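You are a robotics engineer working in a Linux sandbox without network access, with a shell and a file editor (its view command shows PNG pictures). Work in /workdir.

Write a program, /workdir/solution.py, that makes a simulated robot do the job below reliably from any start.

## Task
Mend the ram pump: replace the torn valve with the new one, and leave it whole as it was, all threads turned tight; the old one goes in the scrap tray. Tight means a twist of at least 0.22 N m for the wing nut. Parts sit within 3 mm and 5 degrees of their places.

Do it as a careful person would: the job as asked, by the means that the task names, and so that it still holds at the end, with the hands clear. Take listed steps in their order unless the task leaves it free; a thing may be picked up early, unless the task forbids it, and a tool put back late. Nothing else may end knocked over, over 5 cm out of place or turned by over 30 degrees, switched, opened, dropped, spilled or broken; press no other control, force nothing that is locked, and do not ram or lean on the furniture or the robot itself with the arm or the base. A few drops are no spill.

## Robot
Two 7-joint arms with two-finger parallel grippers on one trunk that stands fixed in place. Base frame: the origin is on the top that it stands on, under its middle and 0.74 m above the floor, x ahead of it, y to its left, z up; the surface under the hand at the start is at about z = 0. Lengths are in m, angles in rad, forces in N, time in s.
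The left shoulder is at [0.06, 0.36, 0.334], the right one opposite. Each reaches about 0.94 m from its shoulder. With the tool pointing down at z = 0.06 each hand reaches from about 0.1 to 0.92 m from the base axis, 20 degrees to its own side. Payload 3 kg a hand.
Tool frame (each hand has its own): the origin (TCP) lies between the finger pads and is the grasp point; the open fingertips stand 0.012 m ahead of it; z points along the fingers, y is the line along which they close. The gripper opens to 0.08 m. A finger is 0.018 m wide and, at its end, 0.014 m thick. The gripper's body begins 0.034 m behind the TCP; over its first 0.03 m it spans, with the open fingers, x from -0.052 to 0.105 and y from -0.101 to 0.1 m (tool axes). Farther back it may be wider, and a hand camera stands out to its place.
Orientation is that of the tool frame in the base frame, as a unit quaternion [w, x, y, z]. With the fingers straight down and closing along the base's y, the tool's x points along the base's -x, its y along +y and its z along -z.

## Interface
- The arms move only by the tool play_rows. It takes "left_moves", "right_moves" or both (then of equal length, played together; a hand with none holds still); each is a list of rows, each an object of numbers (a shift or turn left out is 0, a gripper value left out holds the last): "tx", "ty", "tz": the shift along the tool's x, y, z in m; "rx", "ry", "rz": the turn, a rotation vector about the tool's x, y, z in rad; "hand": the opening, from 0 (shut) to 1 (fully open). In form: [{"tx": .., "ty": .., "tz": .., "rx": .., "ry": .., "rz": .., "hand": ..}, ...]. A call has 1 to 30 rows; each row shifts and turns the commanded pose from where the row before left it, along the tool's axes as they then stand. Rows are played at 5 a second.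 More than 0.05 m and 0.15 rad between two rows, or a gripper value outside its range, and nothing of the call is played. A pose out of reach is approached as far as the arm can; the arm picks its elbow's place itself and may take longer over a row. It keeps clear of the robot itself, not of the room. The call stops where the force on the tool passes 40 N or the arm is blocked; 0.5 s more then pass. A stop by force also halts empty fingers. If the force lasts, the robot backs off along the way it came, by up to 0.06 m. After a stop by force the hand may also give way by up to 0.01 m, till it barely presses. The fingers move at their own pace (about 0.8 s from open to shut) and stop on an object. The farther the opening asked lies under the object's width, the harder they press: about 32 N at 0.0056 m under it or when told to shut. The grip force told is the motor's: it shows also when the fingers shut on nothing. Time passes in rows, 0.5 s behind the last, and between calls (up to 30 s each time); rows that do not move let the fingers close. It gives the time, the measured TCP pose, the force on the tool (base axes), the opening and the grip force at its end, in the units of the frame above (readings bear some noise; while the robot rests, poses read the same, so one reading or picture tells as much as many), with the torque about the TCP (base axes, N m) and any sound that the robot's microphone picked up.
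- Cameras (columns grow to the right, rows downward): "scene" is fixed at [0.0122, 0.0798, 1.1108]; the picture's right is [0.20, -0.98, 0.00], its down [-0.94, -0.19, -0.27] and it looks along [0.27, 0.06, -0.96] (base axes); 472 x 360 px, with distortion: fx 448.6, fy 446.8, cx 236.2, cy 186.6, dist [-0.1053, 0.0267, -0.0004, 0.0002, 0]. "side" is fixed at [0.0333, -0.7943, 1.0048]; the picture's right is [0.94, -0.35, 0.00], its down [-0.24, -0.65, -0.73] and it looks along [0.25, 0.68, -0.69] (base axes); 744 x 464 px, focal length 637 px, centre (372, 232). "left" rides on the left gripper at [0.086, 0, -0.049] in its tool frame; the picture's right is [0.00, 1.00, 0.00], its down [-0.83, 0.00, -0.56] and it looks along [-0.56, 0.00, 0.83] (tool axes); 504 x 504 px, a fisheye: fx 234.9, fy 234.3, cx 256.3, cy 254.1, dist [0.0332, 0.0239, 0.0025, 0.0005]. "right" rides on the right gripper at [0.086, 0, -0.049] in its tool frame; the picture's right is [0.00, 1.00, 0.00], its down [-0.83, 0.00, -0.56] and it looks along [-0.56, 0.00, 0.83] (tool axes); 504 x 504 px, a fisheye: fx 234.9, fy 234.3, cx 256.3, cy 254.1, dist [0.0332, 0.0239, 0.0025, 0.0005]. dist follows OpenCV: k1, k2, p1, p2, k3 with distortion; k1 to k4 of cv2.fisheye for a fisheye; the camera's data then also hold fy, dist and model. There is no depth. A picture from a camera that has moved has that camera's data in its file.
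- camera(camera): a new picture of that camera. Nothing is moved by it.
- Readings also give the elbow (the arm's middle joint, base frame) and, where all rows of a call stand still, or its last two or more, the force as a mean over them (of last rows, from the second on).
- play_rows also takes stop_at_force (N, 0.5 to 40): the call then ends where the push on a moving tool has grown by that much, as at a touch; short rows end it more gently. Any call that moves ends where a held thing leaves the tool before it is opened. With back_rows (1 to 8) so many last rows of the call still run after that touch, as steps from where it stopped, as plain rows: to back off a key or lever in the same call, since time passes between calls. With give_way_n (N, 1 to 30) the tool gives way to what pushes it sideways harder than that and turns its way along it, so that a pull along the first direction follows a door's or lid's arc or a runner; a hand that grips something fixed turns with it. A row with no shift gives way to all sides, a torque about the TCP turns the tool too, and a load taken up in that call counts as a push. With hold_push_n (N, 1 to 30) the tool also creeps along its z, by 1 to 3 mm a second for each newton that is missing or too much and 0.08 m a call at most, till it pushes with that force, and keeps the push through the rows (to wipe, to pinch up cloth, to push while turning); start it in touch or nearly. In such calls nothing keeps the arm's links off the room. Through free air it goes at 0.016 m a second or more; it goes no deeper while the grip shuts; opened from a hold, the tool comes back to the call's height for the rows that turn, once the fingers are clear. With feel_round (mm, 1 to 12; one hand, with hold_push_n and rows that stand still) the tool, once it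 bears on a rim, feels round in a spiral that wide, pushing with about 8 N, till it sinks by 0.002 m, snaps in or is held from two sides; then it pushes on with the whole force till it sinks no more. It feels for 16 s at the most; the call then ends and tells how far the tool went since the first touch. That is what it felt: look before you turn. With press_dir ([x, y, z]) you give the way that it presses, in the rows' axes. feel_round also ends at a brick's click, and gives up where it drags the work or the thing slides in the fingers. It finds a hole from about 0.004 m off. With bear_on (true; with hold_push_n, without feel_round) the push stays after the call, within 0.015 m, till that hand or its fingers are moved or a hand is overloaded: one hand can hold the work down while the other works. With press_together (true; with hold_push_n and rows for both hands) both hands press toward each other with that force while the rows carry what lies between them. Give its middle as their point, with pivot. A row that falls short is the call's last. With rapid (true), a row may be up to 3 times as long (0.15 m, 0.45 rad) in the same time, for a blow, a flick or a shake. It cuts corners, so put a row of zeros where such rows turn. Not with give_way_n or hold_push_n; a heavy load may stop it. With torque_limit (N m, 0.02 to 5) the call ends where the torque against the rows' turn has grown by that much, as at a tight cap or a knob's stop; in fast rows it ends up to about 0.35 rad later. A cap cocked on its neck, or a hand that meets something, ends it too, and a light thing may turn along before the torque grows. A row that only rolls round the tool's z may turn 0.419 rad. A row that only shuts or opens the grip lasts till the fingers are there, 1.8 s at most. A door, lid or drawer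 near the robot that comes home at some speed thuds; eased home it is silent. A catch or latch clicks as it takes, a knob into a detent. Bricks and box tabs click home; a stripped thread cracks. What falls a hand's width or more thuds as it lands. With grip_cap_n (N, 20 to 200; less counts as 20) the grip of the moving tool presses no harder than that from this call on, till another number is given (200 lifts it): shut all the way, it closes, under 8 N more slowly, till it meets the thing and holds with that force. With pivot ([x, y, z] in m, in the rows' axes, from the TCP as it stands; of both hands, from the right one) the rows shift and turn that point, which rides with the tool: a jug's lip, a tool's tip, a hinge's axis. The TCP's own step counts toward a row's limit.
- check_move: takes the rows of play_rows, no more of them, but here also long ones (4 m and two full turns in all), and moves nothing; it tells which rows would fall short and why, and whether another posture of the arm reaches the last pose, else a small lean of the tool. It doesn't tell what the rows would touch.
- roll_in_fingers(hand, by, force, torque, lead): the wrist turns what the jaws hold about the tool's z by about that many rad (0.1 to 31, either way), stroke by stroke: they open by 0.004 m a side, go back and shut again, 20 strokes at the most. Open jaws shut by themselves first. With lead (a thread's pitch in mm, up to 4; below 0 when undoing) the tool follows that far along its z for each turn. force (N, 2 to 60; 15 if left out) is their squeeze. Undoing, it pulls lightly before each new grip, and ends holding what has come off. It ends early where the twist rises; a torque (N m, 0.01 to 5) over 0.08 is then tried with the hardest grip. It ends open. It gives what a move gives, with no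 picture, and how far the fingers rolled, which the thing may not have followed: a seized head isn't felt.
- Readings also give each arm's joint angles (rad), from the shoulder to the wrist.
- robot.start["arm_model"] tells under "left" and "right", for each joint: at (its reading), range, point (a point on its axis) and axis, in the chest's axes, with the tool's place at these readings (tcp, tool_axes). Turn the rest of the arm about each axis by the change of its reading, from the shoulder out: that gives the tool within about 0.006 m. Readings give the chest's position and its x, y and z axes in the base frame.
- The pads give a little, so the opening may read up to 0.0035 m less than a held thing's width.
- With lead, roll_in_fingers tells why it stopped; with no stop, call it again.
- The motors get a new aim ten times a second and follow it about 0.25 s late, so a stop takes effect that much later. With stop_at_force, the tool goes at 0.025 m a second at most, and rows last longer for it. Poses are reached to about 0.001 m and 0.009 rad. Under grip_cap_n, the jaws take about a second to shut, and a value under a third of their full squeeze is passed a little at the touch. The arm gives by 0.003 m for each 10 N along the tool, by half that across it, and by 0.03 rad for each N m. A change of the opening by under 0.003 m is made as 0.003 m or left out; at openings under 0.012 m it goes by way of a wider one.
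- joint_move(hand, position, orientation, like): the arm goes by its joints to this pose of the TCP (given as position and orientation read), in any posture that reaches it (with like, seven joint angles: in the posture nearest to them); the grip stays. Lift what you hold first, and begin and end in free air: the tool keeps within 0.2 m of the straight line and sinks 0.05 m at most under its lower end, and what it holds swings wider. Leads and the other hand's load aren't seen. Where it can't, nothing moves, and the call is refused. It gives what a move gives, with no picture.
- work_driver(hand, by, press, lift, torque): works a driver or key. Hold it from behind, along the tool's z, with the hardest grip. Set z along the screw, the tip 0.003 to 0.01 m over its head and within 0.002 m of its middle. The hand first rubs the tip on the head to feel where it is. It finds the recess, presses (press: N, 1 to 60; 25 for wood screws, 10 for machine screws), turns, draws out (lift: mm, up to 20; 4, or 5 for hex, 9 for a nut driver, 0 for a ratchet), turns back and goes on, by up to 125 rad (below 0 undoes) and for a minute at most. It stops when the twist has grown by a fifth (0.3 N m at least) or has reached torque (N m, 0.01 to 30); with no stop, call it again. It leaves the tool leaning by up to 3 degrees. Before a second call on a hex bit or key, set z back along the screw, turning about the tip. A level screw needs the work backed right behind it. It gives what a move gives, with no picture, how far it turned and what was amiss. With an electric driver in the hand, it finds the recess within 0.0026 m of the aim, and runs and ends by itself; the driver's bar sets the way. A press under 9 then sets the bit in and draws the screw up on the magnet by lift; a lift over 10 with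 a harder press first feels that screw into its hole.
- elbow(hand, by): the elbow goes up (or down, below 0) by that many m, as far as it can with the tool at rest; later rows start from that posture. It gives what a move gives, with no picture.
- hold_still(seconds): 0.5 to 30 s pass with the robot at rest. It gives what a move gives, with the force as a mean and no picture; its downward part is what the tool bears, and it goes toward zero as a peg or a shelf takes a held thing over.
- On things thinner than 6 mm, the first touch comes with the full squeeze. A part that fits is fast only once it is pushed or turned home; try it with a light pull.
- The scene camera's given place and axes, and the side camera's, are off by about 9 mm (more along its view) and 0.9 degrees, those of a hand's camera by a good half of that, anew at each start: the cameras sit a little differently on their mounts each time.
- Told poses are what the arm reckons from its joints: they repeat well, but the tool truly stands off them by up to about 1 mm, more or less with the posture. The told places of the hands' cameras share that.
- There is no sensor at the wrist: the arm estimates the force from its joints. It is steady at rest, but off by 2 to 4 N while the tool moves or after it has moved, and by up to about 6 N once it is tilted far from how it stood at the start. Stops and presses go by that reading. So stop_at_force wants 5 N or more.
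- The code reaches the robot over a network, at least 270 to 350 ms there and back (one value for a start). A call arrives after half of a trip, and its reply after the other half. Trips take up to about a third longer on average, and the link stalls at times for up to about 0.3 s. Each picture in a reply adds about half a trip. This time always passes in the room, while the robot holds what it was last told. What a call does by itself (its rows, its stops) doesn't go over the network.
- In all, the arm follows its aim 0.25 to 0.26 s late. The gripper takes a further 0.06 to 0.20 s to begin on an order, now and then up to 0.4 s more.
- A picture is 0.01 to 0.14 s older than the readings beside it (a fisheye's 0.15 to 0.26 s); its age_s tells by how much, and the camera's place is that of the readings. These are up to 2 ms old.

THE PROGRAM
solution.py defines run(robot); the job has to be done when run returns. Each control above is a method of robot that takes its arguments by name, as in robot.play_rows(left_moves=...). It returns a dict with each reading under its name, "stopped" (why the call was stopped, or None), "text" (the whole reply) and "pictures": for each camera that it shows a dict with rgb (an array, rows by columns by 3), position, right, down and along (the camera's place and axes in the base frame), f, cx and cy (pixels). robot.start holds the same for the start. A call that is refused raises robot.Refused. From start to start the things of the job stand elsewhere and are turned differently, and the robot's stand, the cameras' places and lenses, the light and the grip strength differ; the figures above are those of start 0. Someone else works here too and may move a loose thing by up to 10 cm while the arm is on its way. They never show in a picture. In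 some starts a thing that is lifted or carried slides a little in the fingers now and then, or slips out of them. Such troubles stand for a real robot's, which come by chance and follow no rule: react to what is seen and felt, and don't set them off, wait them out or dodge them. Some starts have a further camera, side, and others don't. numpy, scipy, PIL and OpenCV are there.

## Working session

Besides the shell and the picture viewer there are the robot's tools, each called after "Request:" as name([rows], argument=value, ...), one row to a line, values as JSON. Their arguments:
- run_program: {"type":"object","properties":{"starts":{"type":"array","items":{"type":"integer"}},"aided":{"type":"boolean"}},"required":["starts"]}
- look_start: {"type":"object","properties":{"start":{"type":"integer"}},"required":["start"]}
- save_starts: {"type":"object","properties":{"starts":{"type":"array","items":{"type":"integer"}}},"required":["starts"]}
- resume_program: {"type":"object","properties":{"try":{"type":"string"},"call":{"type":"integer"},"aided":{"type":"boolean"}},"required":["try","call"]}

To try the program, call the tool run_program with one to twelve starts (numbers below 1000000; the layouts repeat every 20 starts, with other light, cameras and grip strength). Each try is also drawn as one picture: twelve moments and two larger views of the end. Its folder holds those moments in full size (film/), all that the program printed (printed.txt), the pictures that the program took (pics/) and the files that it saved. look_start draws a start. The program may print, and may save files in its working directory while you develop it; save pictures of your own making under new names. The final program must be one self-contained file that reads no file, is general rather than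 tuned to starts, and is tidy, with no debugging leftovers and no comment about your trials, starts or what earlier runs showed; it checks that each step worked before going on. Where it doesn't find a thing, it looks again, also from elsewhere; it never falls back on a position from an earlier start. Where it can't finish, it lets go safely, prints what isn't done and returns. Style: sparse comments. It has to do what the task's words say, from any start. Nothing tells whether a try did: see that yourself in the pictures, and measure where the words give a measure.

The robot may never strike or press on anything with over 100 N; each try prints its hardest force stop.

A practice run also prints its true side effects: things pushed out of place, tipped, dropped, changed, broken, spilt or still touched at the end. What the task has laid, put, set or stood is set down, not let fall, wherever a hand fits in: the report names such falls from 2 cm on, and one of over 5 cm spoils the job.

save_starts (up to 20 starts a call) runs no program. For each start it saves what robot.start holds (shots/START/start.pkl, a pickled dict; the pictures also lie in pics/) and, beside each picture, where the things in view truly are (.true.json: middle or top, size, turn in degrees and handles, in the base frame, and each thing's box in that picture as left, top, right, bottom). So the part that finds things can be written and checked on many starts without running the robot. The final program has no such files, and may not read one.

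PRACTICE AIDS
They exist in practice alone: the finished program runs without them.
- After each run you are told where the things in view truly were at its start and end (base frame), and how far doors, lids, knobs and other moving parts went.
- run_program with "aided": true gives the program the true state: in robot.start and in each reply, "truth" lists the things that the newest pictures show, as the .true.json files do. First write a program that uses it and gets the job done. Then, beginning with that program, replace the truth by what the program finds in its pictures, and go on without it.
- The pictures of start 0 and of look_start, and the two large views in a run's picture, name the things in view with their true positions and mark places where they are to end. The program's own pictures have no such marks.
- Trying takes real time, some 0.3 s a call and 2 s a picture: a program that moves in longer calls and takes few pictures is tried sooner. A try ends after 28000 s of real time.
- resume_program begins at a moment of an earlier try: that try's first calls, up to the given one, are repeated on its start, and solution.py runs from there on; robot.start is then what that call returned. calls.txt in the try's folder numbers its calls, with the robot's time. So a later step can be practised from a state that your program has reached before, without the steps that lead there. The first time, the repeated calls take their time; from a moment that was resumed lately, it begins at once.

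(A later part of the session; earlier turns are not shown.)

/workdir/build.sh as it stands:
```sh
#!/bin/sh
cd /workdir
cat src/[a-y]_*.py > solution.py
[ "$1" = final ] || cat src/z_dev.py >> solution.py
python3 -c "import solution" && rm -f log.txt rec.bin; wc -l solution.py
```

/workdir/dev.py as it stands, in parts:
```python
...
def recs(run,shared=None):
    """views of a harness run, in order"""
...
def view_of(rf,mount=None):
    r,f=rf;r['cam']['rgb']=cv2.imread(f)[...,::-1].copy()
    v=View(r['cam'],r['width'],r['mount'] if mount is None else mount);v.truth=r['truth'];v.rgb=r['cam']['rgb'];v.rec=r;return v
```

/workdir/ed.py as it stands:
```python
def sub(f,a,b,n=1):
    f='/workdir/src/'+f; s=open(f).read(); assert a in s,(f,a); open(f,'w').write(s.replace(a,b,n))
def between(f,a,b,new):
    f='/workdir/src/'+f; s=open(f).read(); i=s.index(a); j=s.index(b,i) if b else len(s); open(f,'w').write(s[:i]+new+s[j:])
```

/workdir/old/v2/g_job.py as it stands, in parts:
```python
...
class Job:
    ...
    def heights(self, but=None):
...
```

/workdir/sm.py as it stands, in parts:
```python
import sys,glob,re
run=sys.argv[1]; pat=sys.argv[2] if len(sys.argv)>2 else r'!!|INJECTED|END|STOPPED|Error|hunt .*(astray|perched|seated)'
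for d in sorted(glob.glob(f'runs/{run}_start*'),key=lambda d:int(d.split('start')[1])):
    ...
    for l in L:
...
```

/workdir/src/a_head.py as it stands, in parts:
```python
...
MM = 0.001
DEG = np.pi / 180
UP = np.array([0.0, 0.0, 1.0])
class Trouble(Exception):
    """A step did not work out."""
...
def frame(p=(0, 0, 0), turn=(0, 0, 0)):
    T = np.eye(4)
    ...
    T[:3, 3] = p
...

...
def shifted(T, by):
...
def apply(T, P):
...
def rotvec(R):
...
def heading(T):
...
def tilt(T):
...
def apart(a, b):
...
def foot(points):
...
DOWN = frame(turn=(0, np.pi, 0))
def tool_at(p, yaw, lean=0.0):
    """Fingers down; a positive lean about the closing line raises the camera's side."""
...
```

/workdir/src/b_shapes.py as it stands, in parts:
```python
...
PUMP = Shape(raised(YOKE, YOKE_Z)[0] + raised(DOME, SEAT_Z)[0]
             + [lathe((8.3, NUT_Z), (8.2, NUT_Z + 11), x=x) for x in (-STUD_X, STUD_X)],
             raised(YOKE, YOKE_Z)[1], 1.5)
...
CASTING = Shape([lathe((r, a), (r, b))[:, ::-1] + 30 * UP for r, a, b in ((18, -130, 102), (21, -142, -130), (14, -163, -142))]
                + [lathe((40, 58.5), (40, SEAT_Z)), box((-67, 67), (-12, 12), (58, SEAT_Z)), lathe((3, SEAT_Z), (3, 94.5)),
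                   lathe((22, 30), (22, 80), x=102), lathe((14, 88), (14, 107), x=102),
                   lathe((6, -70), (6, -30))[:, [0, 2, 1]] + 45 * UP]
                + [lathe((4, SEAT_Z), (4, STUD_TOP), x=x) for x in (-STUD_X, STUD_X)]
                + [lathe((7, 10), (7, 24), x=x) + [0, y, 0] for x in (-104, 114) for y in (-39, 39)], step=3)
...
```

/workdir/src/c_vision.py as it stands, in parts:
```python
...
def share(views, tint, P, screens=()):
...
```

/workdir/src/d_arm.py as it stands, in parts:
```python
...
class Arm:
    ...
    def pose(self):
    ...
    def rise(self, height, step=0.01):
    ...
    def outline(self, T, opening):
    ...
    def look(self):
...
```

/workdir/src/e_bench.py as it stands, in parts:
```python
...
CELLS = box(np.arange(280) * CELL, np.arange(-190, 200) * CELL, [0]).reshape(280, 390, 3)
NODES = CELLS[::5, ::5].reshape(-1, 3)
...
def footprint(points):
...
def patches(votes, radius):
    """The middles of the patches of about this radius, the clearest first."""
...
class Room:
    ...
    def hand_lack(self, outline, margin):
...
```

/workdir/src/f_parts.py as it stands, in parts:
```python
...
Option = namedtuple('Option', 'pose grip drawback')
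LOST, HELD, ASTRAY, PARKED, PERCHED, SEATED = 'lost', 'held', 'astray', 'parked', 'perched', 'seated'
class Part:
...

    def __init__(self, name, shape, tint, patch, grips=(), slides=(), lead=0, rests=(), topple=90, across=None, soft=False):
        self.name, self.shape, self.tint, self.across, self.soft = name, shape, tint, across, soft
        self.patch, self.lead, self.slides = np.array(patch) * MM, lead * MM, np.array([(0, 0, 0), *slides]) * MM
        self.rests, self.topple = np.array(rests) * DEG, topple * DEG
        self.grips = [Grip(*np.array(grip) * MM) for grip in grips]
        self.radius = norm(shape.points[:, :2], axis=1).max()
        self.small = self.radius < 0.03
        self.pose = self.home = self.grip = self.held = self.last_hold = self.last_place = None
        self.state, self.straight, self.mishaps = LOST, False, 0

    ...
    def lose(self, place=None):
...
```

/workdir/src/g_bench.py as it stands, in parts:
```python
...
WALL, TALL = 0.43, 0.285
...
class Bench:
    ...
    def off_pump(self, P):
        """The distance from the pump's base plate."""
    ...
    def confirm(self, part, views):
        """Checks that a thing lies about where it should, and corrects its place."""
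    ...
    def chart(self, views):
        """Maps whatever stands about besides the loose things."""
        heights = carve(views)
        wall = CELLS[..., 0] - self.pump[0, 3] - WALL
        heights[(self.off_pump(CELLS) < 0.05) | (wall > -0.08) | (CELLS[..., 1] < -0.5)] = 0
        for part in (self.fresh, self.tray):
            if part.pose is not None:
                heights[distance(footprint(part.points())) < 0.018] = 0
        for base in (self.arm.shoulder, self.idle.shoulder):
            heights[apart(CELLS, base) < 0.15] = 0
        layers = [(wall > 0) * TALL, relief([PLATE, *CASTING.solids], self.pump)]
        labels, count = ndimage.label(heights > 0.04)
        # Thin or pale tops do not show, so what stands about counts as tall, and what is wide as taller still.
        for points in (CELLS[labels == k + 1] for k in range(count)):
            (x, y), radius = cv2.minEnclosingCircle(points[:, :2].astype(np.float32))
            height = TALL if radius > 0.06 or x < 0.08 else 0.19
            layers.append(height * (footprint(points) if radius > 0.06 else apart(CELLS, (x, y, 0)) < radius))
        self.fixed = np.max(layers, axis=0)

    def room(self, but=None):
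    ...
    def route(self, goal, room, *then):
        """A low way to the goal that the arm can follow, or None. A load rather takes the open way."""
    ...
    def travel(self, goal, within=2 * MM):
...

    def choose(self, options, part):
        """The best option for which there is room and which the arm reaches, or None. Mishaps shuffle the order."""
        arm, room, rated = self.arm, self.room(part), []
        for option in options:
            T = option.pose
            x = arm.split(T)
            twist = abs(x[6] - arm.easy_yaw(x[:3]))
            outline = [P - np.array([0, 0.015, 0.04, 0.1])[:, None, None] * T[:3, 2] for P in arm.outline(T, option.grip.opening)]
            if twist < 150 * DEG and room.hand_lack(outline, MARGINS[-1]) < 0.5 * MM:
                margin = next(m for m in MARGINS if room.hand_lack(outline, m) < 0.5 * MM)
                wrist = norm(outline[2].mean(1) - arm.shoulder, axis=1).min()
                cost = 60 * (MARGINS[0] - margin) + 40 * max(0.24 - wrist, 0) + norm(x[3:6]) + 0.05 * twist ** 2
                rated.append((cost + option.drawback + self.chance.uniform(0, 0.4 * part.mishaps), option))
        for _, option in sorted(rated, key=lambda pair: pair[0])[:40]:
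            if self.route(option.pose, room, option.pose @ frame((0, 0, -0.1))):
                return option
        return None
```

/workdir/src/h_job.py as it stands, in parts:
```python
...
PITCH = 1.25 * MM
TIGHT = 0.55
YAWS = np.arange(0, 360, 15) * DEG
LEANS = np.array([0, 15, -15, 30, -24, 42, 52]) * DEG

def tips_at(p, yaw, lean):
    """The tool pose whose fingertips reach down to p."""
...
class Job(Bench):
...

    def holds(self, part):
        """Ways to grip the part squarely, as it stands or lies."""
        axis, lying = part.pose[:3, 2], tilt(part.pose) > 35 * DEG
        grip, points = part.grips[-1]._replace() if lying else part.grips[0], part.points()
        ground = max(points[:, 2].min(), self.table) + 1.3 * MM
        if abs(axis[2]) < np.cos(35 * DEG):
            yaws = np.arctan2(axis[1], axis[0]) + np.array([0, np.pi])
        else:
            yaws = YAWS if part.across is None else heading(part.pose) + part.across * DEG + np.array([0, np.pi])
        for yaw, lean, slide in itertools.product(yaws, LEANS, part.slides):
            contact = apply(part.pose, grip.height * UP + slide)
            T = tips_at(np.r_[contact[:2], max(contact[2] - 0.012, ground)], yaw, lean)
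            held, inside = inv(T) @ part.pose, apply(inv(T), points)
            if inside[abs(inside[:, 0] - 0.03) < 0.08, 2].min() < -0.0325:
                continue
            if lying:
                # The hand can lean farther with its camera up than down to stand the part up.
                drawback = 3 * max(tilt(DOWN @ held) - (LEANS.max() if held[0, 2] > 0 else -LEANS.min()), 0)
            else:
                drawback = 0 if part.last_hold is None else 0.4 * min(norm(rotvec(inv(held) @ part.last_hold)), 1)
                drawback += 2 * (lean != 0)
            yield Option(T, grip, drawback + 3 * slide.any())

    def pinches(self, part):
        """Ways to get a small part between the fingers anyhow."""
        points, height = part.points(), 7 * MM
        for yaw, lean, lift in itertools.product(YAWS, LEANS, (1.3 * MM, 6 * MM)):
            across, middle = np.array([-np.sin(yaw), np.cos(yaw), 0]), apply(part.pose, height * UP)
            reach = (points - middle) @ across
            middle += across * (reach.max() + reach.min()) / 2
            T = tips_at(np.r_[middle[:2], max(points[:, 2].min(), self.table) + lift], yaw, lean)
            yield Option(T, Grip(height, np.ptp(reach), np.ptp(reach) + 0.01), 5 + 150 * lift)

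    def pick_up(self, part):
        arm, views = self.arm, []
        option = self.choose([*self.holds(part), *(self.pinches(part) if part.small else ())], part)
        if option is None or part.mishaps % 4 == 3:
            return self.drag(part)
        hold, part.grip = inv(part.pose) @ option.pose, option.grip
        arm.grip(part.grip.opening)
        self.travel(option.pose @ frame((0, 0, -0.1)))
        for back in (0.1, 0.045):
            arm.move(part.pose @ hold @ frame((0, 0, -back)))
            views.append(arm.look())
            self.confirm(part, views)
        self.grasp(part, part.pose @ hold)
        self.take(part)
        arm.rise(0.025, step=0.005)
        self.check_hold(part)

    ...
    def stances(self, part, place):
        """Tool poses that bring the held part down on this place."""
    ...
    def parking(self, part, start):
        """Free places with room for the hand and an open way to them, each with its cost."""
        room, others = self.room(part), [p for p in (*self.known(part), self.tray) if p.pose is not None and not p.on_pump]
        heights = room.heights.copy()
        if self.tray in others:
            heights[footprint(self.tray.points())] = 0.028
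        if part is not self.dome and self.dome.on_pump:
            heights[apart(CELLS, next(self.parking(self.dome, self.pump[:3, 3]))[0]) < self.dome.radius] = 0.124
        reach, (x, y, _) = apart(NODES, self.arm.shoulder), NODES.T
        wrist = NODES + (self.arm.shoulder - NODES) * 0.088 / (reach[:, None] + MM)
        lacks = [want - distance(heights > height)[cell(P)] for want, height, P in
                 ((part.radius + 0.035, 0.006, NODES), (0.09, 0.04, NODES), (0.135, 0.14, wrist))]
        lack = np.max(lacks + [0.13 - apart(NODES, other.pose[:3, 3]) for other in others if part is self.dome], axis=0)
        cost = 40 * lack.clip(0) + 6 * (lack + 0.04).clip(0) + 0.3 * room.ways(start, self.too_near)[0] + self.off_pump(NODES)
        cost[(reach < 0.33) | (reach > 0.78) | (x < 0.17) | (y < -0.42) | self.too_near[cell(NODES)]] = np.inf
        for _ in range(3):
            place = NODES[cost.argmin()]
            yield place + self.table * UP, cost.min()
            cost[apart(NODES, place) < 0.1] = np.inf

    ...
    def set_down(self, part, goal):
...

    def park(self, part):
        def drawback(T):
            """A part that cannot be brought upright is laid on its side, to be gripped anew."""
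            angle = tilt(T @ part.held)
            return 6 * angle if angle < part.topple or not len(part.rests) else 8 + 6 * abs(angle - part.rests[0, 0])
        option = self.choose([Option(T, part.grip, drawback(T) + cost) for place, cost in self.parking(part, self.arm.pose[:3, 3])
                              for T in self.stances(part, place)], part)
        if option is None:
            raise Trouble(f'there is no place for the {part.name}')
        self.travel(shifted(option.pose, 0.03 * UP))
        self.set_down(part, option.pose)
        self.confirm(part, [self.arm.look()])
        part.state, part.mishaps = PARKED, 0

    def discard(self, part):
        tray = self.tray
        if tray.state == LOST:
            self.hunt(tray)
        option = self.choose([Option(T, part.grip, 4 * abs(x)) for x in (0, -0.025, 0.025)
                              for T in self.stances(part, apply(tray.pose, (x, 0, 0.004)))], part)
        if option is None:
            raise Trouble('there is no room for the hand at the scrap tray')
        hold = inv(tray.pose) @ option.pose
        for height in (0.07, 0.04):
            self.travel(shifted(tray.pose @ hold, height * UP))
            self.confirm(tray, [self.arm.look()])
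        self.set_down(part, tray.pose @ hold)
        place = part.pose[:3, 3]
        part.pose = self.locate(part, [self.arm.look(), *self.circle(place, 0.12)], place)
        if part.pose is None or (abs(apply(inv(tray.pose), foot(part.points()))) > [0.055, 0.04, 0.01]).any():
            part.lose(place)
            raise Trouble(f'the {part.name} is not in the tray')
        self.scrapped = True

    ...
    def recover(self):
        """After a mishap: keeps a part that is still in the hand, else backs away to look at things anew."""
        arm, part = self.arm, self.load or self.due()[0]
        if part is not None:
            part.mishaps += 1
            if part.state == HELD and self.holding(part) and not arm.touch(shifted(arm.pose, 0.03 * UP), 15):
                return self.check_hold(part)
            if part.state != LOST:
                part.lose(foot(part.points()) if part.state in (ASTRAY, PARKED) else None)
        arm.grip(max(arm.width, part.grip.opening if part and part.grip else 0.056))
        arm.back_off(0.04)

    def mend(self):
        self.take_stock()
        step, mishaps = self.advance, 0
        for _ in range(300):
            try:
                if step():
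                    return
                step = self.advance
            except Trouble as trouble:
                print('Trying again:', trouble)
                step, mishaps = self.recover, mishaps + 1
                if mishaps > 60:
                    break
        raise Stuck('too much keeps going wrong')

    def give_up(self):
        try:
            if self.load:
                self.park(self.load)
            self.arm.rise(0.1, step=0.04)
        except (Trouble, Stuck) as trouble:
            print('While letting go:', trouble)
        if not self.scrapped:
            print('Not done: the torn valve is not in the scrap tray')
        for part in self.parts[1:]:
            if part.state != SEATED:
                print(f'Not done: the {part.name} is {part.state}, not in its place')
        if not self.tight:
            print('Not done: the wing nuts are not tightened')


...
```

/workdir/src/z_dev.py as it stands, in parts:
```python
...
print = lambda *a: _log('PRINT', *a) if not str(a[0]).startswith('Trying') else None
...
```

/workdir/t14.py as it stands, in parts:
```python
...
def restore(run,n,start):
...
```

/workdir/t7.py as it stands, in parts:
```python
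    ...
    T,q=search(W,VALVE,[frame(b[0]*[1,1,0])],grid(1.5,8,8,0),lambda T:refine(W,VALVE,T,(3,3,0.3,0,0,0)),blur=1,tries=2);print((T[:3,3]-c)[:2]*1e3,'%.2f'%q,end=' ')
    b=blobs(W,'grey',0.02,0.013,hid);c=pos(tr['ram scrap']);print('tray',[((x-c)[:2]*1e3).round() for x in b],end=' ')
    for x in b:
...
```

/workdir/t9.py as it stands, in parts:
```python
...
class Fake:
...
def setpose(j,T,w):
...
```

```bash
cd /workdir; python3 sm.py 022
```

```text
== start1 
 86 127 hunt (401.8 -297.7 -0.3 y77 t0.0) astray TRUE-est [ 3.2 21.7 0.3] tilt 0/0
 358 532 !! TROUBLE in check_hold : the held thing left the tool | q0.66 tool (369.2 14.3 233.0 y5 t179.8) w 0.0
 376 553 hunt (369.7 14.8 199.1 y-85 t0.8) perched TRUE-est [0.2 0.3 0.4] tilt 0/1
 389 575 !! TROUBLE in take_off : the held thing left the tool | q0.65 tool (369.8 14.4 215.3 y-107 t179.7) w 0.0154
 407 599 hunt (369.5 14.7 199.4 y-85 t0.8) perched TRUE-est [0.4 0.4 0.1] tilt 0/1
 455 672 !! TROUBLE in park : the held thing left the tool | q0.75 tool (329.4 360.7 43.8 y-60 t179.6) w 0.0
 486 722 hunt (329.3 359.9 -0.3 y120 t0.0) astray TRUE-est [0.7 0.1 0.3] tilt 0/0
 512 757 !! TROUBLE in confirm : the yoke is not where it should be | q0.35 tool (329.3 359.7 58.1 y-60 t179.9) w 0.05
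 561 832 hunt (392.0 298.8 -0.3 y120 t0.0) astray TRUE-est [1. 0.2 0.3] tilt 0/0
 688 986 !! TROUBLE in confirm : the scrap tray is not where it should be | q0.41 tool (399.4 -298.2 94.5 y-150 t179.5) w 0.015
 739 1050 hunt (405.7 -278.2 -0.3 y77 t0.0) astray TRUE-est [-0.7 2.2 0.3] tilt 0/0
1035 1474 !! TROUBLE in lower_home : the held thing left the tool | q0.66 tool (366.8 124.5 228.5 y12 t179.8) w 0.0
1035 1474 STOPPED by harness
1035 1474 END cpu 38
== start3 
 234 295 hunt (267.8 -104.4 -0.2 y117 t0.0) astray TRUE-est [-7.8 13.4 0.2] tilt 0/0
 593 814 !! TROUBLE in confirm : the scrap tray is not where it should be | q0.38 tool (269.3 -104.2 93.8 y-105 t179.8) w 0.0152
 644 872 hunt (261.0 -92.0 -0.2 y118 t0.0) astray TRUE-est [-1. 1. 0.2] tilt 0/0
1207 1645 END cpu 38
== start4 
 187 274 hunt (126.0 -151.7 -0.1 y148 t0.0) astray TRUE-est [-10. 5.7 0.1] tilt 0/0
1563 1993 !! TROUBLE in pick_up : the held thing left the tool | q0.83 tool (194.6 -46.3 25.1 y-135 t164.7) w 0.0135
1725 2182 !! TROUBLE in pick_up : the held thing left the tool | q0.84 tool (193.0 -45.5 22.6 y-136 t165.0) w 0.0129
2075 2589 !! TROUBLE in pick_up : the held thing left the tool | q0.84 tool (195.1 -46.0 37.7 y-135 t165.2) w 0.0217
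2107 2635 hunt (195.2 -46.7 -0.1 y-0 t0.0) astray TRUE-est [-1.2 -1.3 0.2] tilt 0/0
3008 3690 !! TROUBLE in pick_up : the held thing left the tool | q0.84 tool (195.4 -46.0 46.0 y-135 t164.9) w 0.0131
3103 3803 !! TROUBLE in pick_up : the held thing left the tool | q0.84 tool (194.4 -46.3 29.0 y-135 t165.2) w 0.012
3135 3848 hunt (194.6 -47.1 -0.1 y0 t0.0) astray TRUE-est [-0.6 -0.9 0.2] tilt 0/0
3371 4127 !! TROUBLE in pick_up : the held thing left the tool | q0.84 tool (195.5 -45.6 26.4 y-135 t165.1) w 0.0127
3371 4127 STOPPED by harness
3371 4127 END cpu 143
== start6 
 252 331 END cpu 17
== start9 
 335 492 !! TROUBLE in park : the held thing left the tool | q0.72 tool (366.7 14.6 175.9 y13 t179.6) w 0.0
 368 541 hunt (355.3 16.1 11.9 y107 t124.1) astray TRUE-est [-1.6 0.3 1. ] tilt 123/124
 399 590 !! TROUBLE in confirm : the wing nut is not where it should be | q0.20 tool (492.1 -351.4 68.5 y-105 t179.8) w 0.0558
 417 613 hunt (493.5 -358.6 7.6 y165 t90.5) astray TRUE-est [-1.2 0.5 0.5] tilt 90/90
 446 657 !! TROUBLE in confirm : the wing nut is not where it should be | q0.21 tool (495.0 -345.4 63.2 y-150 t179.8) w 0.0558
 464 680 hunt (482.2 -353.5 8.3 y120 t92.6) astray TRUE-est [-1.2 0.1 0.1] tilt 90/93
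 491 728 hunt (553.6 -353.7 8.3 y119 t92.7) astray TRUE-est [-0.7 0.5 0.2] tilt 90/93
 521 772 !! TROUBLE in confirm : the wing nut is not where it should be | q0.21 tool (539.7 -331.2 62.5 y-135 t179.8) w 0.0558
 539 796 hunt (528.5 -341.8 8.3 y134 t93.4) astray TRUE-est [-1. 0.4 0.3] tilt 90/93
 571 843 !! TROUBLE in confirm : the wing nut is not where it should be | q0.17 tool (548.4 -321.6 63.8 y-135 t164.8) w 0.0561
 589 866 hunt (529.3 -342.0 8.3 y135 t93.0) astray TRUE-est [-0.6 0.5 0.2] tilt 90/93
 621 913 !! TROUBLE in confirm : the wing nut is not where it should be | q0.19 tool (447.0 -399.3 63.5 y-150 t164.7) w 0.0561
 621 913 STOPPED by harness
 621 913 END cpu 46
== start10 
 283 431 END cpu 20/workdir/sm.py:6: SyntaxWarning: invalid escape sequence '\('
  if re.search(pat,l) and 'injected' not in l and not (re.search('hunt (\(|None)',l) and int(l.split()[0])<75 and len(sys.argv)<3):
```

```bash
cd /workdir && sed -i "s/re.search('hunt (\\\\(|None)'/re.search(r'hunt (\\\\(|None)'/" sm.py; grep -hE "locate|PRINT" runs/022_start{6,10}/log.txt | cut -c1-130 | head -16; echo; awk '$1>=1500 && $1<=1565' runs/022_start4/log.txt | grep -vE "stop_at|confirm" | cut -c1-170 | head -14; echo;  awk '$1>=368 && $1<=447' runs/022_start9/log.txt | grep -vE "confirm w" | cut -c1-190
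```

```text
  50   72   locate True q0.84 at (285.0 -195.1 0.1 y-0 t1.3) TRUE-est [ 0.3 -0.   0. ] tilt 0/1
  68   98   locate False q0.15 at (74.7 -533.5 -3.9 y-1 t1.9) 
  84  122   locate False q0.40 at (422.7 -243.1 -1.2 y62 t2.1) TRUE-est [ 8.9 20.   1.2] tilt 0/2
 100  144   locate False q0.14 at (315.8 -578.0 0.4 y-0 t1.2) TRUE-est [115.3 355.3  -0.4] tilt 0/1
 139  194   locate False q0.12 at (106.8 -532.3 -3.7 y3 t2.7) 
 155  213   locate False q0.14 at (318.4 -578.6 -0.3 y-0 t0.9) TRUE-est [112.8 355.6   0.3] tilt 0/1
 173  236   locate False q0.41 at (422.6 -243.2 -0.6 y62 t2.2) TRUE-est [ 8.9 20.1  0.7] tilt 0/2
 210  281   locate False q0.12 at (106.5 -532.2 -3.2 y2 t2.7) 
 227  304   locate False q0.40 at (422.7 -243.1 -1.2 y62 t2.1) TRUE-est [ 8.8 20.1  1.2] tilt 0/2
 251  328   locate False q0.10 at (537.8 204.7 -3.7 y0 t9.3) 
 251  328  PRINT Giving up: the scrap tray was not found
 252  331  PRINT While letting go: the arm fell short of its way
 252  331  PRINT Not done: the torn valve is not in the scrap tray
 252  331  PRINT Not done: the new valve is astray, not in its place
 252  331  PRINT Not done: the wing nuts are not tightened
  51   73   locate True q0.80 at (107.4 118.3 0.2 y-0 t1.7) TRUE-est [-0.7 -0.4 -0. ] tilt 0/2

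1501 1922   check_hold held(-6.1 -0.1 20.8 lean 15.1 -0.2) q0.66 alt 0.69 held(-4.6 0.1 19.4 lean 16.6 -0.1) CROOKED w12.9 TRUE-est [-1.5 -2.2  0.7] tilt 0/0
1501 1922  > fit new valve
1501 1922   > park new valve
1502 1922    choose [194.6 -45.2  21.6 -10.8  10.6   0.   45. ] open 36 db 0.2
1508 1927    check_hold held(-6.3 -0.1 20.8 lean 15.1 -0.2) q0.68 alt 0.69 held(-5.2 0.1 19.4 lean 16.0 -0.1) CROOKED w13.1 TRUE-est [-1.6 -1.7  0.1] tilt 0/0
1514 1937   park (195.2 -45.3 -0.1 y60 t0.0)
1514 1937  > pick_up new valve
1515 1937   choose [195.2 -45.3  21.4 -10.6  10.6   0.   45. ] open 36 db 2.0
1530 1956   close_on w13.5 g5 F[-3.1 -2.5 -0.4]
1533 1959   check_hold held(-7.0 -0.0 20.8 lean 14.8 -0.1) q0.66 alt 0.67 held(-6.4 -0.1 20.0 lean 15.3 -0.0) CROOKED w13.1 TRUE-est [-0.9 -2.   0.2] tilt 0/0
1533 1959  > fit new valve
1533 1959   > park new valve
1534 1959    choose [193.9 -46.   21.9 -10.6  10.4   0.   45. ] open 36 db 0.2
1540 1964    check_hold held(-7.1 -0.1 20.8 lean 14.9 -0.1) q0.65 alt 0.67 held(-6.2 -0.1 19.8 lean 16.0 -0.2) CROOKED w13.1 TRUE-est [-0.8 -1.6  0.4] tilt 0/0

 368  541   locate True q0.62 at (355.3 16.1 11.9 y107 t124.1) TRUE-est [-1.6  0.3  1. ] tilt 123/124
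 368  541  hunt (355.3 16.1 11.9 y107 t124.1) astray TRUE-est [-1.6  0.3  1. ] tilt 123/124
 368  541  > pick_up wing nut
 369  541   choose [367.2  19.8  16.6 -12.6  40.1   0.   17.5] open 56 db 3.0
 379  562   . {'stop_at_force': 8} z16.7 F [-2.3, -0.2, -2.8] Mz -0.13 w 0.0555 
 383  567   close_on w39.0 g31 F[-4.  -1.3 -3.8]
 386  570   check_hold held(5.8 -0.1 11.5 lean -82.3 -0.0) q0.61 alt 0.61 held(6.2 -0.2 11.1 lean -81.8 -0.0) CROOKED w39.0 TRUE-est [-1.6  0.3  1.8] tilt 122/124
 386  570  > park wing nut
 387  570   choose [ 492.4 -350.9   20.     0.    -0.     0.    75. ] open 56 db 9.5
 393  581   check_hold held(5.7 -0.0 11.5 lean -82.3 -0.0) q0.60 alt 0.61 held(6.6 0.4 11.1 lean -81.0 0.1) CROOKED w39.0 TRUE-est [-1.8 -1.3  0.2] tilt 80/82
 394  584   . {'stop_at_force': 6} z23.6 F [-1.4, 0.4, -0.5] Mz 0.09 w 0.039 
 395  586   . {'stop_at_force': 6} z19.0 F [-2.1, -1.0, 0.0] Mz 0.07 w 0.039 stopped in row 7 TOUCH
 399  590   !! TROUBLE in confirm : the wing nut is not where it should be | q0.20 tool (492.1 -351.4 68.5 y-105 t179.8) w 0.0558
 399  590  > recover 
 401  593  > hunt wing nut
 417  613   locate True q0.65 at (493.5 -358.6 7.6 y165 t90.5) TRUE-est [-1.2  0.5  0.5] tilt 90/90
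 417  613  hunt (493.5 -358.6 7.6 y165 t90.5) astray TRUE-est [-1.2  0.5  0.5] tilt 90/90
 417  613  > pick_up wing nut
 418  613   choose [ 497.4 -344.2   13.6    0.    -0.     0.    74.8] open 56 db 3.5
 428  634   . {'stop_at_force': 8} z13.8 F [-1.1, 1.2, 0.6] Mz -0.01 w 0.0558 
 430  637   close_on w37.8 g31 F[-1.1  0.3  0.8]
 433  640   check_hold held(14.2 0.2 5.9 lean -90.4 -0.3) q0.63 alt 0.64 held(15.1 0.0 4.7 lean -93.6 -0.3) CROOKED w37.8 TRUE-est [-1.  -0.8  0.2] tilt 90/90
 433  640  > park wing nut
 434  640   choose [ 495.7 -345.9   14.6    0.    -0.     0.    30. ] open 56 db 8.4
 440  647   check_hold held(14.2 0.2 5.9 lean -90.5 -0.3) q0.69 alt 0.70 held(15.0 0.0 5.0 lean -93.0 0.2) CROOKED w37.8 TRUE-est [-1.6 -0.   0.3] tilt 90/90
 441  651   . {'stop_at_force': 6} z18.9 F [-1.4, 0.3, -0.8] Mz 0.01 w 0.0378 
 442  653   . {'stop_at_force': 6} z13.5 F [-0.9, 0.6, -0.4] Mz -0.02 w 0.0378 stopped in row 9 TOUCH
 446  657   !! TROUBLE in confirm : the wing nut is not where it should be | q0.21 tool (495.0 -345.4 63.2 y-150 t179.8) w 0.0558
 446  657  > recover 
```

```bash
cd /workdir && cat > t15.py <<'E'
from t14 import *
import glob
def tr(run):
    R=recs(run); V=[view_of(r,R[12][0]['mount']) for r in R[:13]]; j=Job(Fake(0)); j.pump=R[12][0]['pump']; return j,V
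for run in ('022_start6','022_start10','022_start3','022_start4','022_start1'):
    j,V=tr(run); t=[t for v in V for t in v.truth if t['name']=='ram scrap'][0]; t=pos(t)
    for n in (9,13):
        v=share(V[:n],'grey',CELLS+.02*UP,[(CASTING,j.pump),(PUMP,j.pump)])
        print(run,n,[((q-t)[:2]*1e3).round().tolist() for q in patches(v,.06)[:3]])
j=restore('022_start4',1514,4); part=j.fresh; room=j.room(part); setpose(j,tool_at((.195,-.045,.07),.7),.036)
print([[round(room.hand_lack(j.arm.outline(o.pose,.036),m)*1e3) for m in (.003,.024)] for o in j.holds(part) if o.pose[2,2]<-.999][::3])
o=j.choose(list(j.holds(part)),part); print(o.drawback)
E
python3 t15.py; awk '$1>=1514 && $1<=1530' runs/022_start4/log.txt | cut -c1-170; sed -n '1515,1518p' runs/022_start4/calls.txt
```

```text
022_start6 9 [[1.0, -5.0], [-431.0, 229.0], [-374.0, 541.0]]
022_start6 13 [[1.0, -2.0], [-368.0, 544.0], [-371.0, -95.0]]
022_start10 9 [[2.0, -3.0], [-220.0, 474.0], [-208.0, -168.0]]
022_start10 13 [[2.0, -3.0], [-220.0, 474.0], [-208.0, -168.0]]
022_start3 9 [[-2.0, -2.0], [-260.0, 97.0], [-203.0, 412.0]]
022_start3 13 [[1.0, -5.0], [-260.0, 94.0], [-203.0, 412.0]]
022_start4 9 [[1.0, -1.0], [-62.0, 467.0], [-62.0, -175.0]]
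022_start4 13 [[1.0, -1.0], [-62.0, 467.0], [-62.0, -175.0]]
022_start1 9 [[0.0, -6.0], [-366.0, 588.0], [-351.0, -42.0]]
022_start1 13 [[0.0, -6.0], [-366.0, 588.0], [-348.0, -42.0]]
[[112, 122], [112, 122], [112, 122], [112, 122], [112, 122], [112, 122], [112, 122], [112, 122]]
2.0016527559607735
1514 1937    confirm new valve q0.81 TRUE-est [-1.2 -1.7  0.2] tilt 0/0
1514 1937   park (195.2 -45.3 -0.1 y60 t0.0)
1514 1937  > pick_up new valve
1515 1937   choose [195.2 -45.3  21.4 -10.6  10.6   0.   45. ] open 36 db 2.0
1521 1943   confirm new valve q0.85 TRUE-est [-1.  -1.2  0.2] tilt 0/0
1524 1946   confirm new valve q0.84 TRUE-est [-1.  -1.6  0.2] tilt 0/0
1525 1950   . {'stop_at_force': 8} z21.9 F [-2.2, -2.7, 1.8] Mz 0.25 w 0.0361 
1530 1956   close_on w13.5 g5 F[-3.1 -2.5 -0.4]
1515 1937.9 s check_move
1516 1938.9 s play_rows
1517 1939.3 s check_move
1518 1940.6 s play_rows
```

```bash
cd /workdir && python3 - <<'E'
from ed import *
between('g_bench.py',"        for points in (CELLS[labels","        self.fixed = np.max",'''        for blob in (labels == k + 1 for k in range(count)):
            (x, y), radius = cv2.minEnclosingCircle(CELLS[blob][:, :2].astype(np.float32))
            if heights[blob].max() < 0.085:
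                layers.append(heights * blob)
            elif radius > 0.06 or x < 0.08:
                layers.append(TALL * footprint(CELLS[blob]))
            else:
                layers.append(0.19 * (apart(CELLS, (x, y, 0)) < radius))
''')
sub('g_bench.py','''    def choose(self, options, part):
        """The best option for which there is room and which the arm reaches, or None. Mishaps shuffle the order."""''','''    def choose(self, options, part, tries=40, accept=lambda option: True):
        """The best option for which there is room and which the arm reaches, or None. Mishaps shuffle the order."""''')
sub('g_bench.py',"[:40]:\n            if self.route(","[:tries]:\n            if accept(option) and self.route(")
between('h_job.py',"    def holds(self","    def pinches(",'''    def holds(self, part, pose):
        """Ways to grip the part squarely, as it stands or lies. Those that get the job on have a drawback under GOOD."""
        axis, lying = pose[:3, 2], tilt(pose) > 35 * DEG
        grip, points = part.grips[-1]._replace() if lying else part.grips[0], part.points(pose)
        ground = max(points[:, 2].min(), self.table) + 1.3 * MM
        if abs(axis[2]) < np.cos(35 * DEG):
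            yaws = np.arctan2(axis[1], axis[0]) + np.array([0, np.pi])
        else:
            yaws = YAWS if part.across is None else heading(pose) + part.across * DEG + np.array([0, np.pi])
        for yaw, lean, slide in itertools.product(yaws, LEANS, part.slides):
            contact = apply(pose, grip.height * UP + slide)
            T = tips_at(np.r_[contact[:2], max(contact[2] - 0.012, ground)], yaw, lean)
            held, inside = inv(T) @ pose, apply(inv(T), points)
            if inside[abs(inside[:, 0] - 0.03) < 0.08, 2].min() < -0.0325:
                continue
            if lying:
                # The hand can lean farther with its camera up than down to stand the part up.
                most = (LEANS.max() if held[0, 2] > 0 else -LEANS.min()) + (0 if part.small else 20 * DEG)
                left = max(tilt(DOWN @ held) - most, 0)
                drawback = 2 * left if left < part.topple else GOOD
            else:
                drawback = 0 if part.last_hold is None else 0.4 * min(norm(rotvec(inv(held) @ part.last_hold)), 1)
                drawback += GOOD * (lean != 0)
            yield Option(T, grip, drawback + GOOD * slide.any())

    def good_hold(self, part, pose, tries):
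        return self.choose([option for option in self.holds(part, pose) if option.drawback < GOOD], part, tries)

''')
sub('h_job.py',"TIGHT = 0.55\n","TIGHT = 0.55\nGOOD = 2\n")
sub('h_job.py',"5 + 150 * lift)","GOOD + 1 + 150 * lift)")
sub('h_job.py',"        option = self.choose([*self.holds(part), *(self.pinches(part) if part.small else ())], part)\n",
"""        option = (self.good_hold(part, part.pose, 20)
                  or self.choose([*self.holds(part, part.pose), *(self.pinches(part) if part.small else ())], part))
""")
between('h_job.py',"    def park(self","    def discard(",'''    def park(self, part):
        """Sets the part down where it can be gripped well; what cannot be brought upright is laid on its side."""
        def stands(T):
            return tilt(T @ part.held) < part.topple

        def drawback(T):
            angle = tilt(T @ part.held)
            return 6 * angle if stands(T) else 8 + 6 * abs(angle - part.rests[0, 0])

        def sound(option):
            pose = option.pose @ part.held
            if stands(option.pose):
                pose = frame((*pose[:2, 3], self.table), heading(pose) * UP)
            return part.straight and tilt(option.pose @ DOWN) < 3 * DEG or self.good_hold(part, pose, 3)
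        options = [Option(T, part.grip, drawback(T) + cost) for place, cost in self.parking(part, self.arm.pose[:3, 3])
                   for T in self.stances(part, place)]
        if any(stands(option.pose) for option in options):
            option = self.choose([option for option in options if stands(option.pose)], part, 80, sound)
        option = option or self.choose(options, part, 80, sound) or self.choose(options, part)
        if option is None:
            raise Trouble(f'there is no place for the {part.name}')
        upright = stands(option.pose)
        self.travel(shifted(option.pose, 0.03 * UP))
        self.set_down(part, option.pose)
        if upright:
            self.confirm(part, [self.arm.look()])
            part.state, part.mishaps = PARKED, 0
        else:
            part.lose(part.pose[:3, 3])

''')
sub('h_job.py',"""        if any(stands(option.pose) for option in options):
            option = self.choose([option for option in options if stands(option.pose)], part, 80, sound)
        option = option or self.choose(options, part, 80, sound) or self.choose(options, part)
""","""        option = self.choose(options, part, 120, sound) or self.choose(options, part)
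""")
sub('h_job.py',"        for _ in range(3):\n            place = NODES","        for _ in range(4):\n            place = NODES")
sub('h_job.py',"""                part.lose(foot(part.points()) if part.state in (ASTRAY, PARKED) else None)""",
"""                place = np.r_[(arm.pose if part.state == HELD else part.pose)[:2, 3], self.table]
                part.lose(place if part.state in (ASTRAY, PARKED) or self.off_pump(place) > 0 else None)""")
sub('h_job.py',"range(300)","range(160)")
sub('h_job.py',"self.arm.rise(0.1, step=0.04)","self.arm.rise(max(0.3 - self.arm.pose[2, 3], 0), step=0.04)")
sub('f_parts.py',"rests=(), topple=90,","rests=(), topple=180,")
E
./build.sh; echo '{"troubles":9,"last":85,"drop":0.3}' > cfg.json
```

```text
1564 solution.py
```

Request:
run_program(starts=[0,2,4,6,9,10,11,13], aided=true)

```text
start 0: the program ran to its end; ended at 173 s after 121 calls; force stops 0; side effects: none; picture: runs/023_start0/film.png
truly, at the start (base frame, m): new valve middle [0.263, 0.118, 0.011], turned -72.0 degrees; air dome middle [0.37, 0.12, 0.132], turned -90.0 degrees; yoke bar middle [0.37, 0.12, 0.187], turned -90.0 degrees; wing nut middle [0.37, 0.175, 0.202], turned -90.0 degrees; wing nut middle [0.37, 0.065, 0.202], turned -90.0 degrees; ram scrap top [0.316, -0.123, 0.004], turned -68.0 degrees; leaflet middle [0.551, 0.419, 0.133], turned -79.0 degrees; tin oiler middle [0.5, -0.08, 0.088], turned -86.0 degrees
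truly, at the end (base frame, m): new valve middle [0.263, 0.118, 0.011], turned -72.0 degrees; air dome middle [0.37, 0.12, 0.132], turned -90.0 degrees; yoke bar middle [0.37, 0.12, 0.187], turned -90.0 degrees; wing nut middle [0.37, 0.175, 0.202], turned -90.0 degrees; wing nut middle [0.37, 0.065, 0.202], turned -90.0 degrees; ram scrap top [0.316, -0.123, 0.004], turned -68.0 degrees

start 2: the program ran to its end; ended at 4075 s after 2532 calls; force stops 0; side effects: ram valve torn was dropped, not set down; picture: runs/023_start2/film.png
truly, at the start (base frame, m): new valve middle [0.217, -0.065, 0.011], turned 17.0 degrees; air dome middle [0.37, 0.07, 0.132], turned -90.0 degrees; yoke bar middle [0.37, 0.07, 0.187], turned -90.0 degrees; wing nut middle [0.37, 0.125, 0.202], turned -90.0 degrees; wing nut middle [0.37, 0.015, 0.202], turned -90.0 degrees; ram scrap top [0.359, -0.141, 0.004], turned 174.0 degrees; leaflet middle [0.653, 0.259, 0.133], turned -100.0 degrees; tin oiler middle [0.5, -0.13, 0.088], turned -86.0 degrees
truly, at the end (base frame, m): new valve middle [0.217, -0.065, 0.011], turned 17.0 degrees; air dome middle [0.568, -0.283, 0.062], turned 86.0 degrees; yoke bar middle [0.329, 0.361, 0.005], turned -60.0 degrees; wing nut middle [0.209, 0.014, 0.011], turned -120.0 degrees; wing nut middle [0.39, -0.3, 0.011], turned -30.0 degrees; torn valve middle [0.114, 0.048, 0.012], turned -48.0 degrees; ram scrap top [0.359, -0.141, 0.004], turned 174.0 degrees; scrap tray middle [0.359, -0.141, 0.014], turned 174.0 degrees; tin oiler middle [0.496, -0.117, 0.088], turned -81.0 degrees

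start 4: the program ran to its end; ended at 2032 s after 1390 calls; force stops 1, the hardest at 40 N; side effects: shed oiler tipped; shed oiler was pushed out of place; shed oiler is still touched; picture: runs/023_start4/film.png
truly, at the start (base frame, m): new valve middle [0.206, 0.055, 0.011], turned -102.0 degrees; air dome middle [0.32, 0.07, 0.132], turned -90.0 degrees; yoke bar middle [0.32, 0.07, 0.187], turned -90.0 degrees; wing nut middle [0.32, 0.125, 0.202], turned -90.0 degrees; wing nut middle [0.32, 0.015, 0.202], turned -90.0 degrees; ram scrap top [0.116, -0.146, 0.004], turned -34.0 degrees; leaflet middle [0.607, 0.356, 0.133], turned -96.0 degrees; tin oiler middle [0.45, -0.13, 0.088], turned -86.0 degrees
truly, at the end (base frame, m): new valve middle [0.313, -0.174, 0.011], turned 32.0 degrees; air dome middle [0.556, -0.017, 0.062], turned -71.0 degrees; yoke bar middle [0.539, -0.375, 0.005], turned -135.0 degrees; wing nut middle [0.395, -0.284, 0.011], turned 109.0 degrees; wing nut middle [0.568, -0.212, 0.011], turned 150.0 degrees; torn valve middle [0.114, -0.147, 0.015], turned -108.0 degrees; ram scrap top [0.116, -0.146, 0.004], turned -34.0 degrees; tin oiler middle [0.37, -0.205, 0.035], turned 170.0 degrees; scrap tray middle [0.116, -0.146, 0.014], turned -34.0 degrees

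start 6: the program ran to its end; ended at 336 s after 253 calls; force stops 0; side effects: none; picture: runs/023_start6/film.png
truly, at the start (base frame, m): new valve middle [0.285, -0.195, 0.011], turned -20.0 degrees; air dome middle [0.37, 0.12, 0.132], turned -90.0 degrees; yoke bar middle [0.37, 0.12, 0.187], turned -90.0 degrees; wing nut middle [0.37, 0.175, 0.202], turned -90.0 degrees; wing nut middle [0.37, 0.065, 0.202], turned -90.0 degrees; ram scrap top [0.431, -0.223, 0.004], turned -118.0 degrees; tin oiler middle [0.5, -0.08, 0.088], turned -86.0 degrees; scrap tray middle [0.431, -0.223, 0.014], turned -118.0 degrees
truly, at the end (base frame, m): new valve middle [0.285, -0.195, 0.011], turned -20.0 degrees; air dome middle [0.37, 0.12, 0.132], turned -90.0 degrees; yoke bar middle [0.37, 0.12, 0.187], turned -90.0 degrees; wing nut middle [0.37, 0.175, 0.202], turned -90.0 degrees; wing nut middle [0.37, 0.065, 0.202], turned -90.0 degrees; ram scrap top [0.431, -0.223, 0.004], turned -118.0 degrees; leaflet middle [0.641, 0.446, 0.133], turned -100.0 degrees; tin oiler middle [0.5, -0.08, 0.088], turned -86.0 degrees

start 9: the program ran to its end; ended at 975 s after 640 calls; force stops 10, the hardest at 40 N; side effects: shed oiler is still touched; picture: runs/023_start9/film.png
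truly, at the start (base frame, m): new valve middle [0.401, -0.044, 0.011], turned -125.0 degrees; air dome middle [0.27, 0.07, 0.132], turned -90.0 degrees; yoke bar middle [0.27, 0.07, 0.187], turned -90.0 degrees; wing nut middle [0.27, 0.125, 0.202], turned -90.0 degrees; wing nut middle [0.27, 0.015, 0.202], turned -90.0 degrees; ram scrap top [0.2, -0.259, 0.004], turned -121.0 degrees; leaflet middle [0.454, 0.436, 0.133], turned -93.0 degrees
truly, at the end (base frame, m): new valve middle [0.401, -0.044, 0.011], turned -125.0 degrees; air dome middle [0.27, 0.07, 0.132], turned -90.0 degrees; yoke bar middle [0.27, 0.07, 0.187], turned -90.0 degrees; wing nut middle [0.554, -0.09, 0.011], turned 150.0 degrees; wing nut middle [0.3, -0.197, 0.011], turned -148.0 degrees; ram scrap top [0.2, -0.259, 0.004], turned -121.0 degrees; tin oiler middle [0.407, -0.13, 0.088], turned -74.0 degrees; scrap tray middle [0.2, -0.259, 0.014], turned -121.0 degrees

start 10: the program ran to its end; ended at 443 s after 290 calls; force stops 0; side effects: none; picture: runs/023_start10/film.png
truly, at the start (base frame, m): new valve middle [0.107, 0.118, 0.011], turned -169.0 degrees; air dome middle [0.27, 0.12, 0.132], turned -90.0 degrees; yoke bar middle [0.27, 0.12, 0.187], turned -90.0 degrees; wing nut middle [0.27, 0.175, 0.202], turned -90.0 degrees; wing nut middle [0.27, 0.065, 0.202], turned -90.0 degrees; ram scrap top [0.262, -0.15, 0.004], turned -61.0 degrees; leaflet middle [0.472, 0.393, 0.133], turned -78.0 degrees; tin oiler middle [0.4, -0.08, 0.088], turned -86.0 degrees
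truly, at the end (base frame, m): new valve middle [0.107, 0.118, 0.011], turned -169.0 degrees; air dome middle [0.27, 0.12, 0.132], turned -90.0 degrees; yoke bar middle [0.27, 0.12, 0.187], turned -90.0 degrees; wing nut middle [0.27, 0.175, 0.202], turned -90.0 degrees; wing nut middle [0.27, 0.065, 0.202], turned -90.0 degrees; ram scrap top [0.262, -0.15, 0.004], turned -61.0 degrees; leaflet middle [0.472, 0.393, 0.133], turned -78.0 degrees; tin oiler middle [0.4, -0.08, 0.088], turned -86.0 degrees

start 11: the program ran to its end; ended at 154 s after 113 calls; force stops 0; side effects: none; picture: runs/023_start11/film.png
truly, at the start (base frame, m): new valve middle [0.474, 0.162, 0.011], turned 88.0 degrees; air dome middle [0.37, 0.17, 0.132], turned -90.0 degrees; yoke bar middle [0.37, 0.17, 0.187], turned -90.0 degrees; wing nut middle [0.37, 0.225, 0.202], turned -90.0 degrees; wing nut middle [0.37, 0.115, 0.202], turned -90.0 degrees; ram scrap top [0.118, 0.106, 0.004], turned 74.0 degrees; tin oiler middle [0.5, -0.03, 0.088], turned -86.0 degrees; leaflet middle [0.597, 0.481, 0.133], turned -96.0 degrees
truly, at the end (base frame, m): new valve middle [0.474, 0.162, 0.011], turned 88.0 degrees; air dome middle [0.37, 0.17, 0.132], turned -90.0 degrees; yoke bar middle [0.37, 0.17, 0.187], turned -90.0 degrees; wing nut middle [0.37, 0.225, 0.202], turned -90.0 degrees; wing nut middle [0.37, 0.115, 0.202], turned -90.0 degrees; ram scrap top [0.118, 0.106, 0.004], turned 74.0 degrees; tin oiler middle [0.5, -0.03, 0.088], turned -86.0 degrees

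start 13: the program ran to its end; ended at 341 s after 253 calls; force stops 0; side effects: none; picture: runs/023_start13/film.png
truly, at the start (base frame, m): new valve middle [0.132, -0.074, 0.011], turned 72.0 degrees; air dome middle [0.27, 0.12, 0.132], turned -90.0 degrees; yoke bar middle [0.27, 0.12, 0.187], turned -90.0 degrees; wing nut middle [0.27, 0.175, 0.202], turned -90.0 degrees; wing nut middle [0.27, 0.065, 0.202], turned -90.0 degrees; ram scrap top [0.307, -0.225, 0.004], turned -97.0 degrees; leaflet middle [0.482, 0.517, 0.133], turned -106.0 degrees; tin oiler middle [0.4, -0.08, 0.088], turned -86.0 degrees
truly, at the end (base frame, m): new valve middle [0.132, -0.074, 0.011], turned 72.0 degrees; air dome middle [0.27, 0.12, 0.132], turned -90.0 degrees; yoke bar middle [0.27, 0.12, 0.187], turned -90.0 degrees; wing nut middle [0.27, 0.175, 0.202], turned -90.0 degrees; wing nut middle [0.27, 0.065, 0.202], turned -90.0 degrees; ram scrap top [0.307, -0.225, 0.004], turned -97.0 degrees; brood box middle [0.28, -0.915, 0.025], turned -90.0 degrees; leaflet middle [0.482, 0.517, 0.133], turned -106.0 degrees
```

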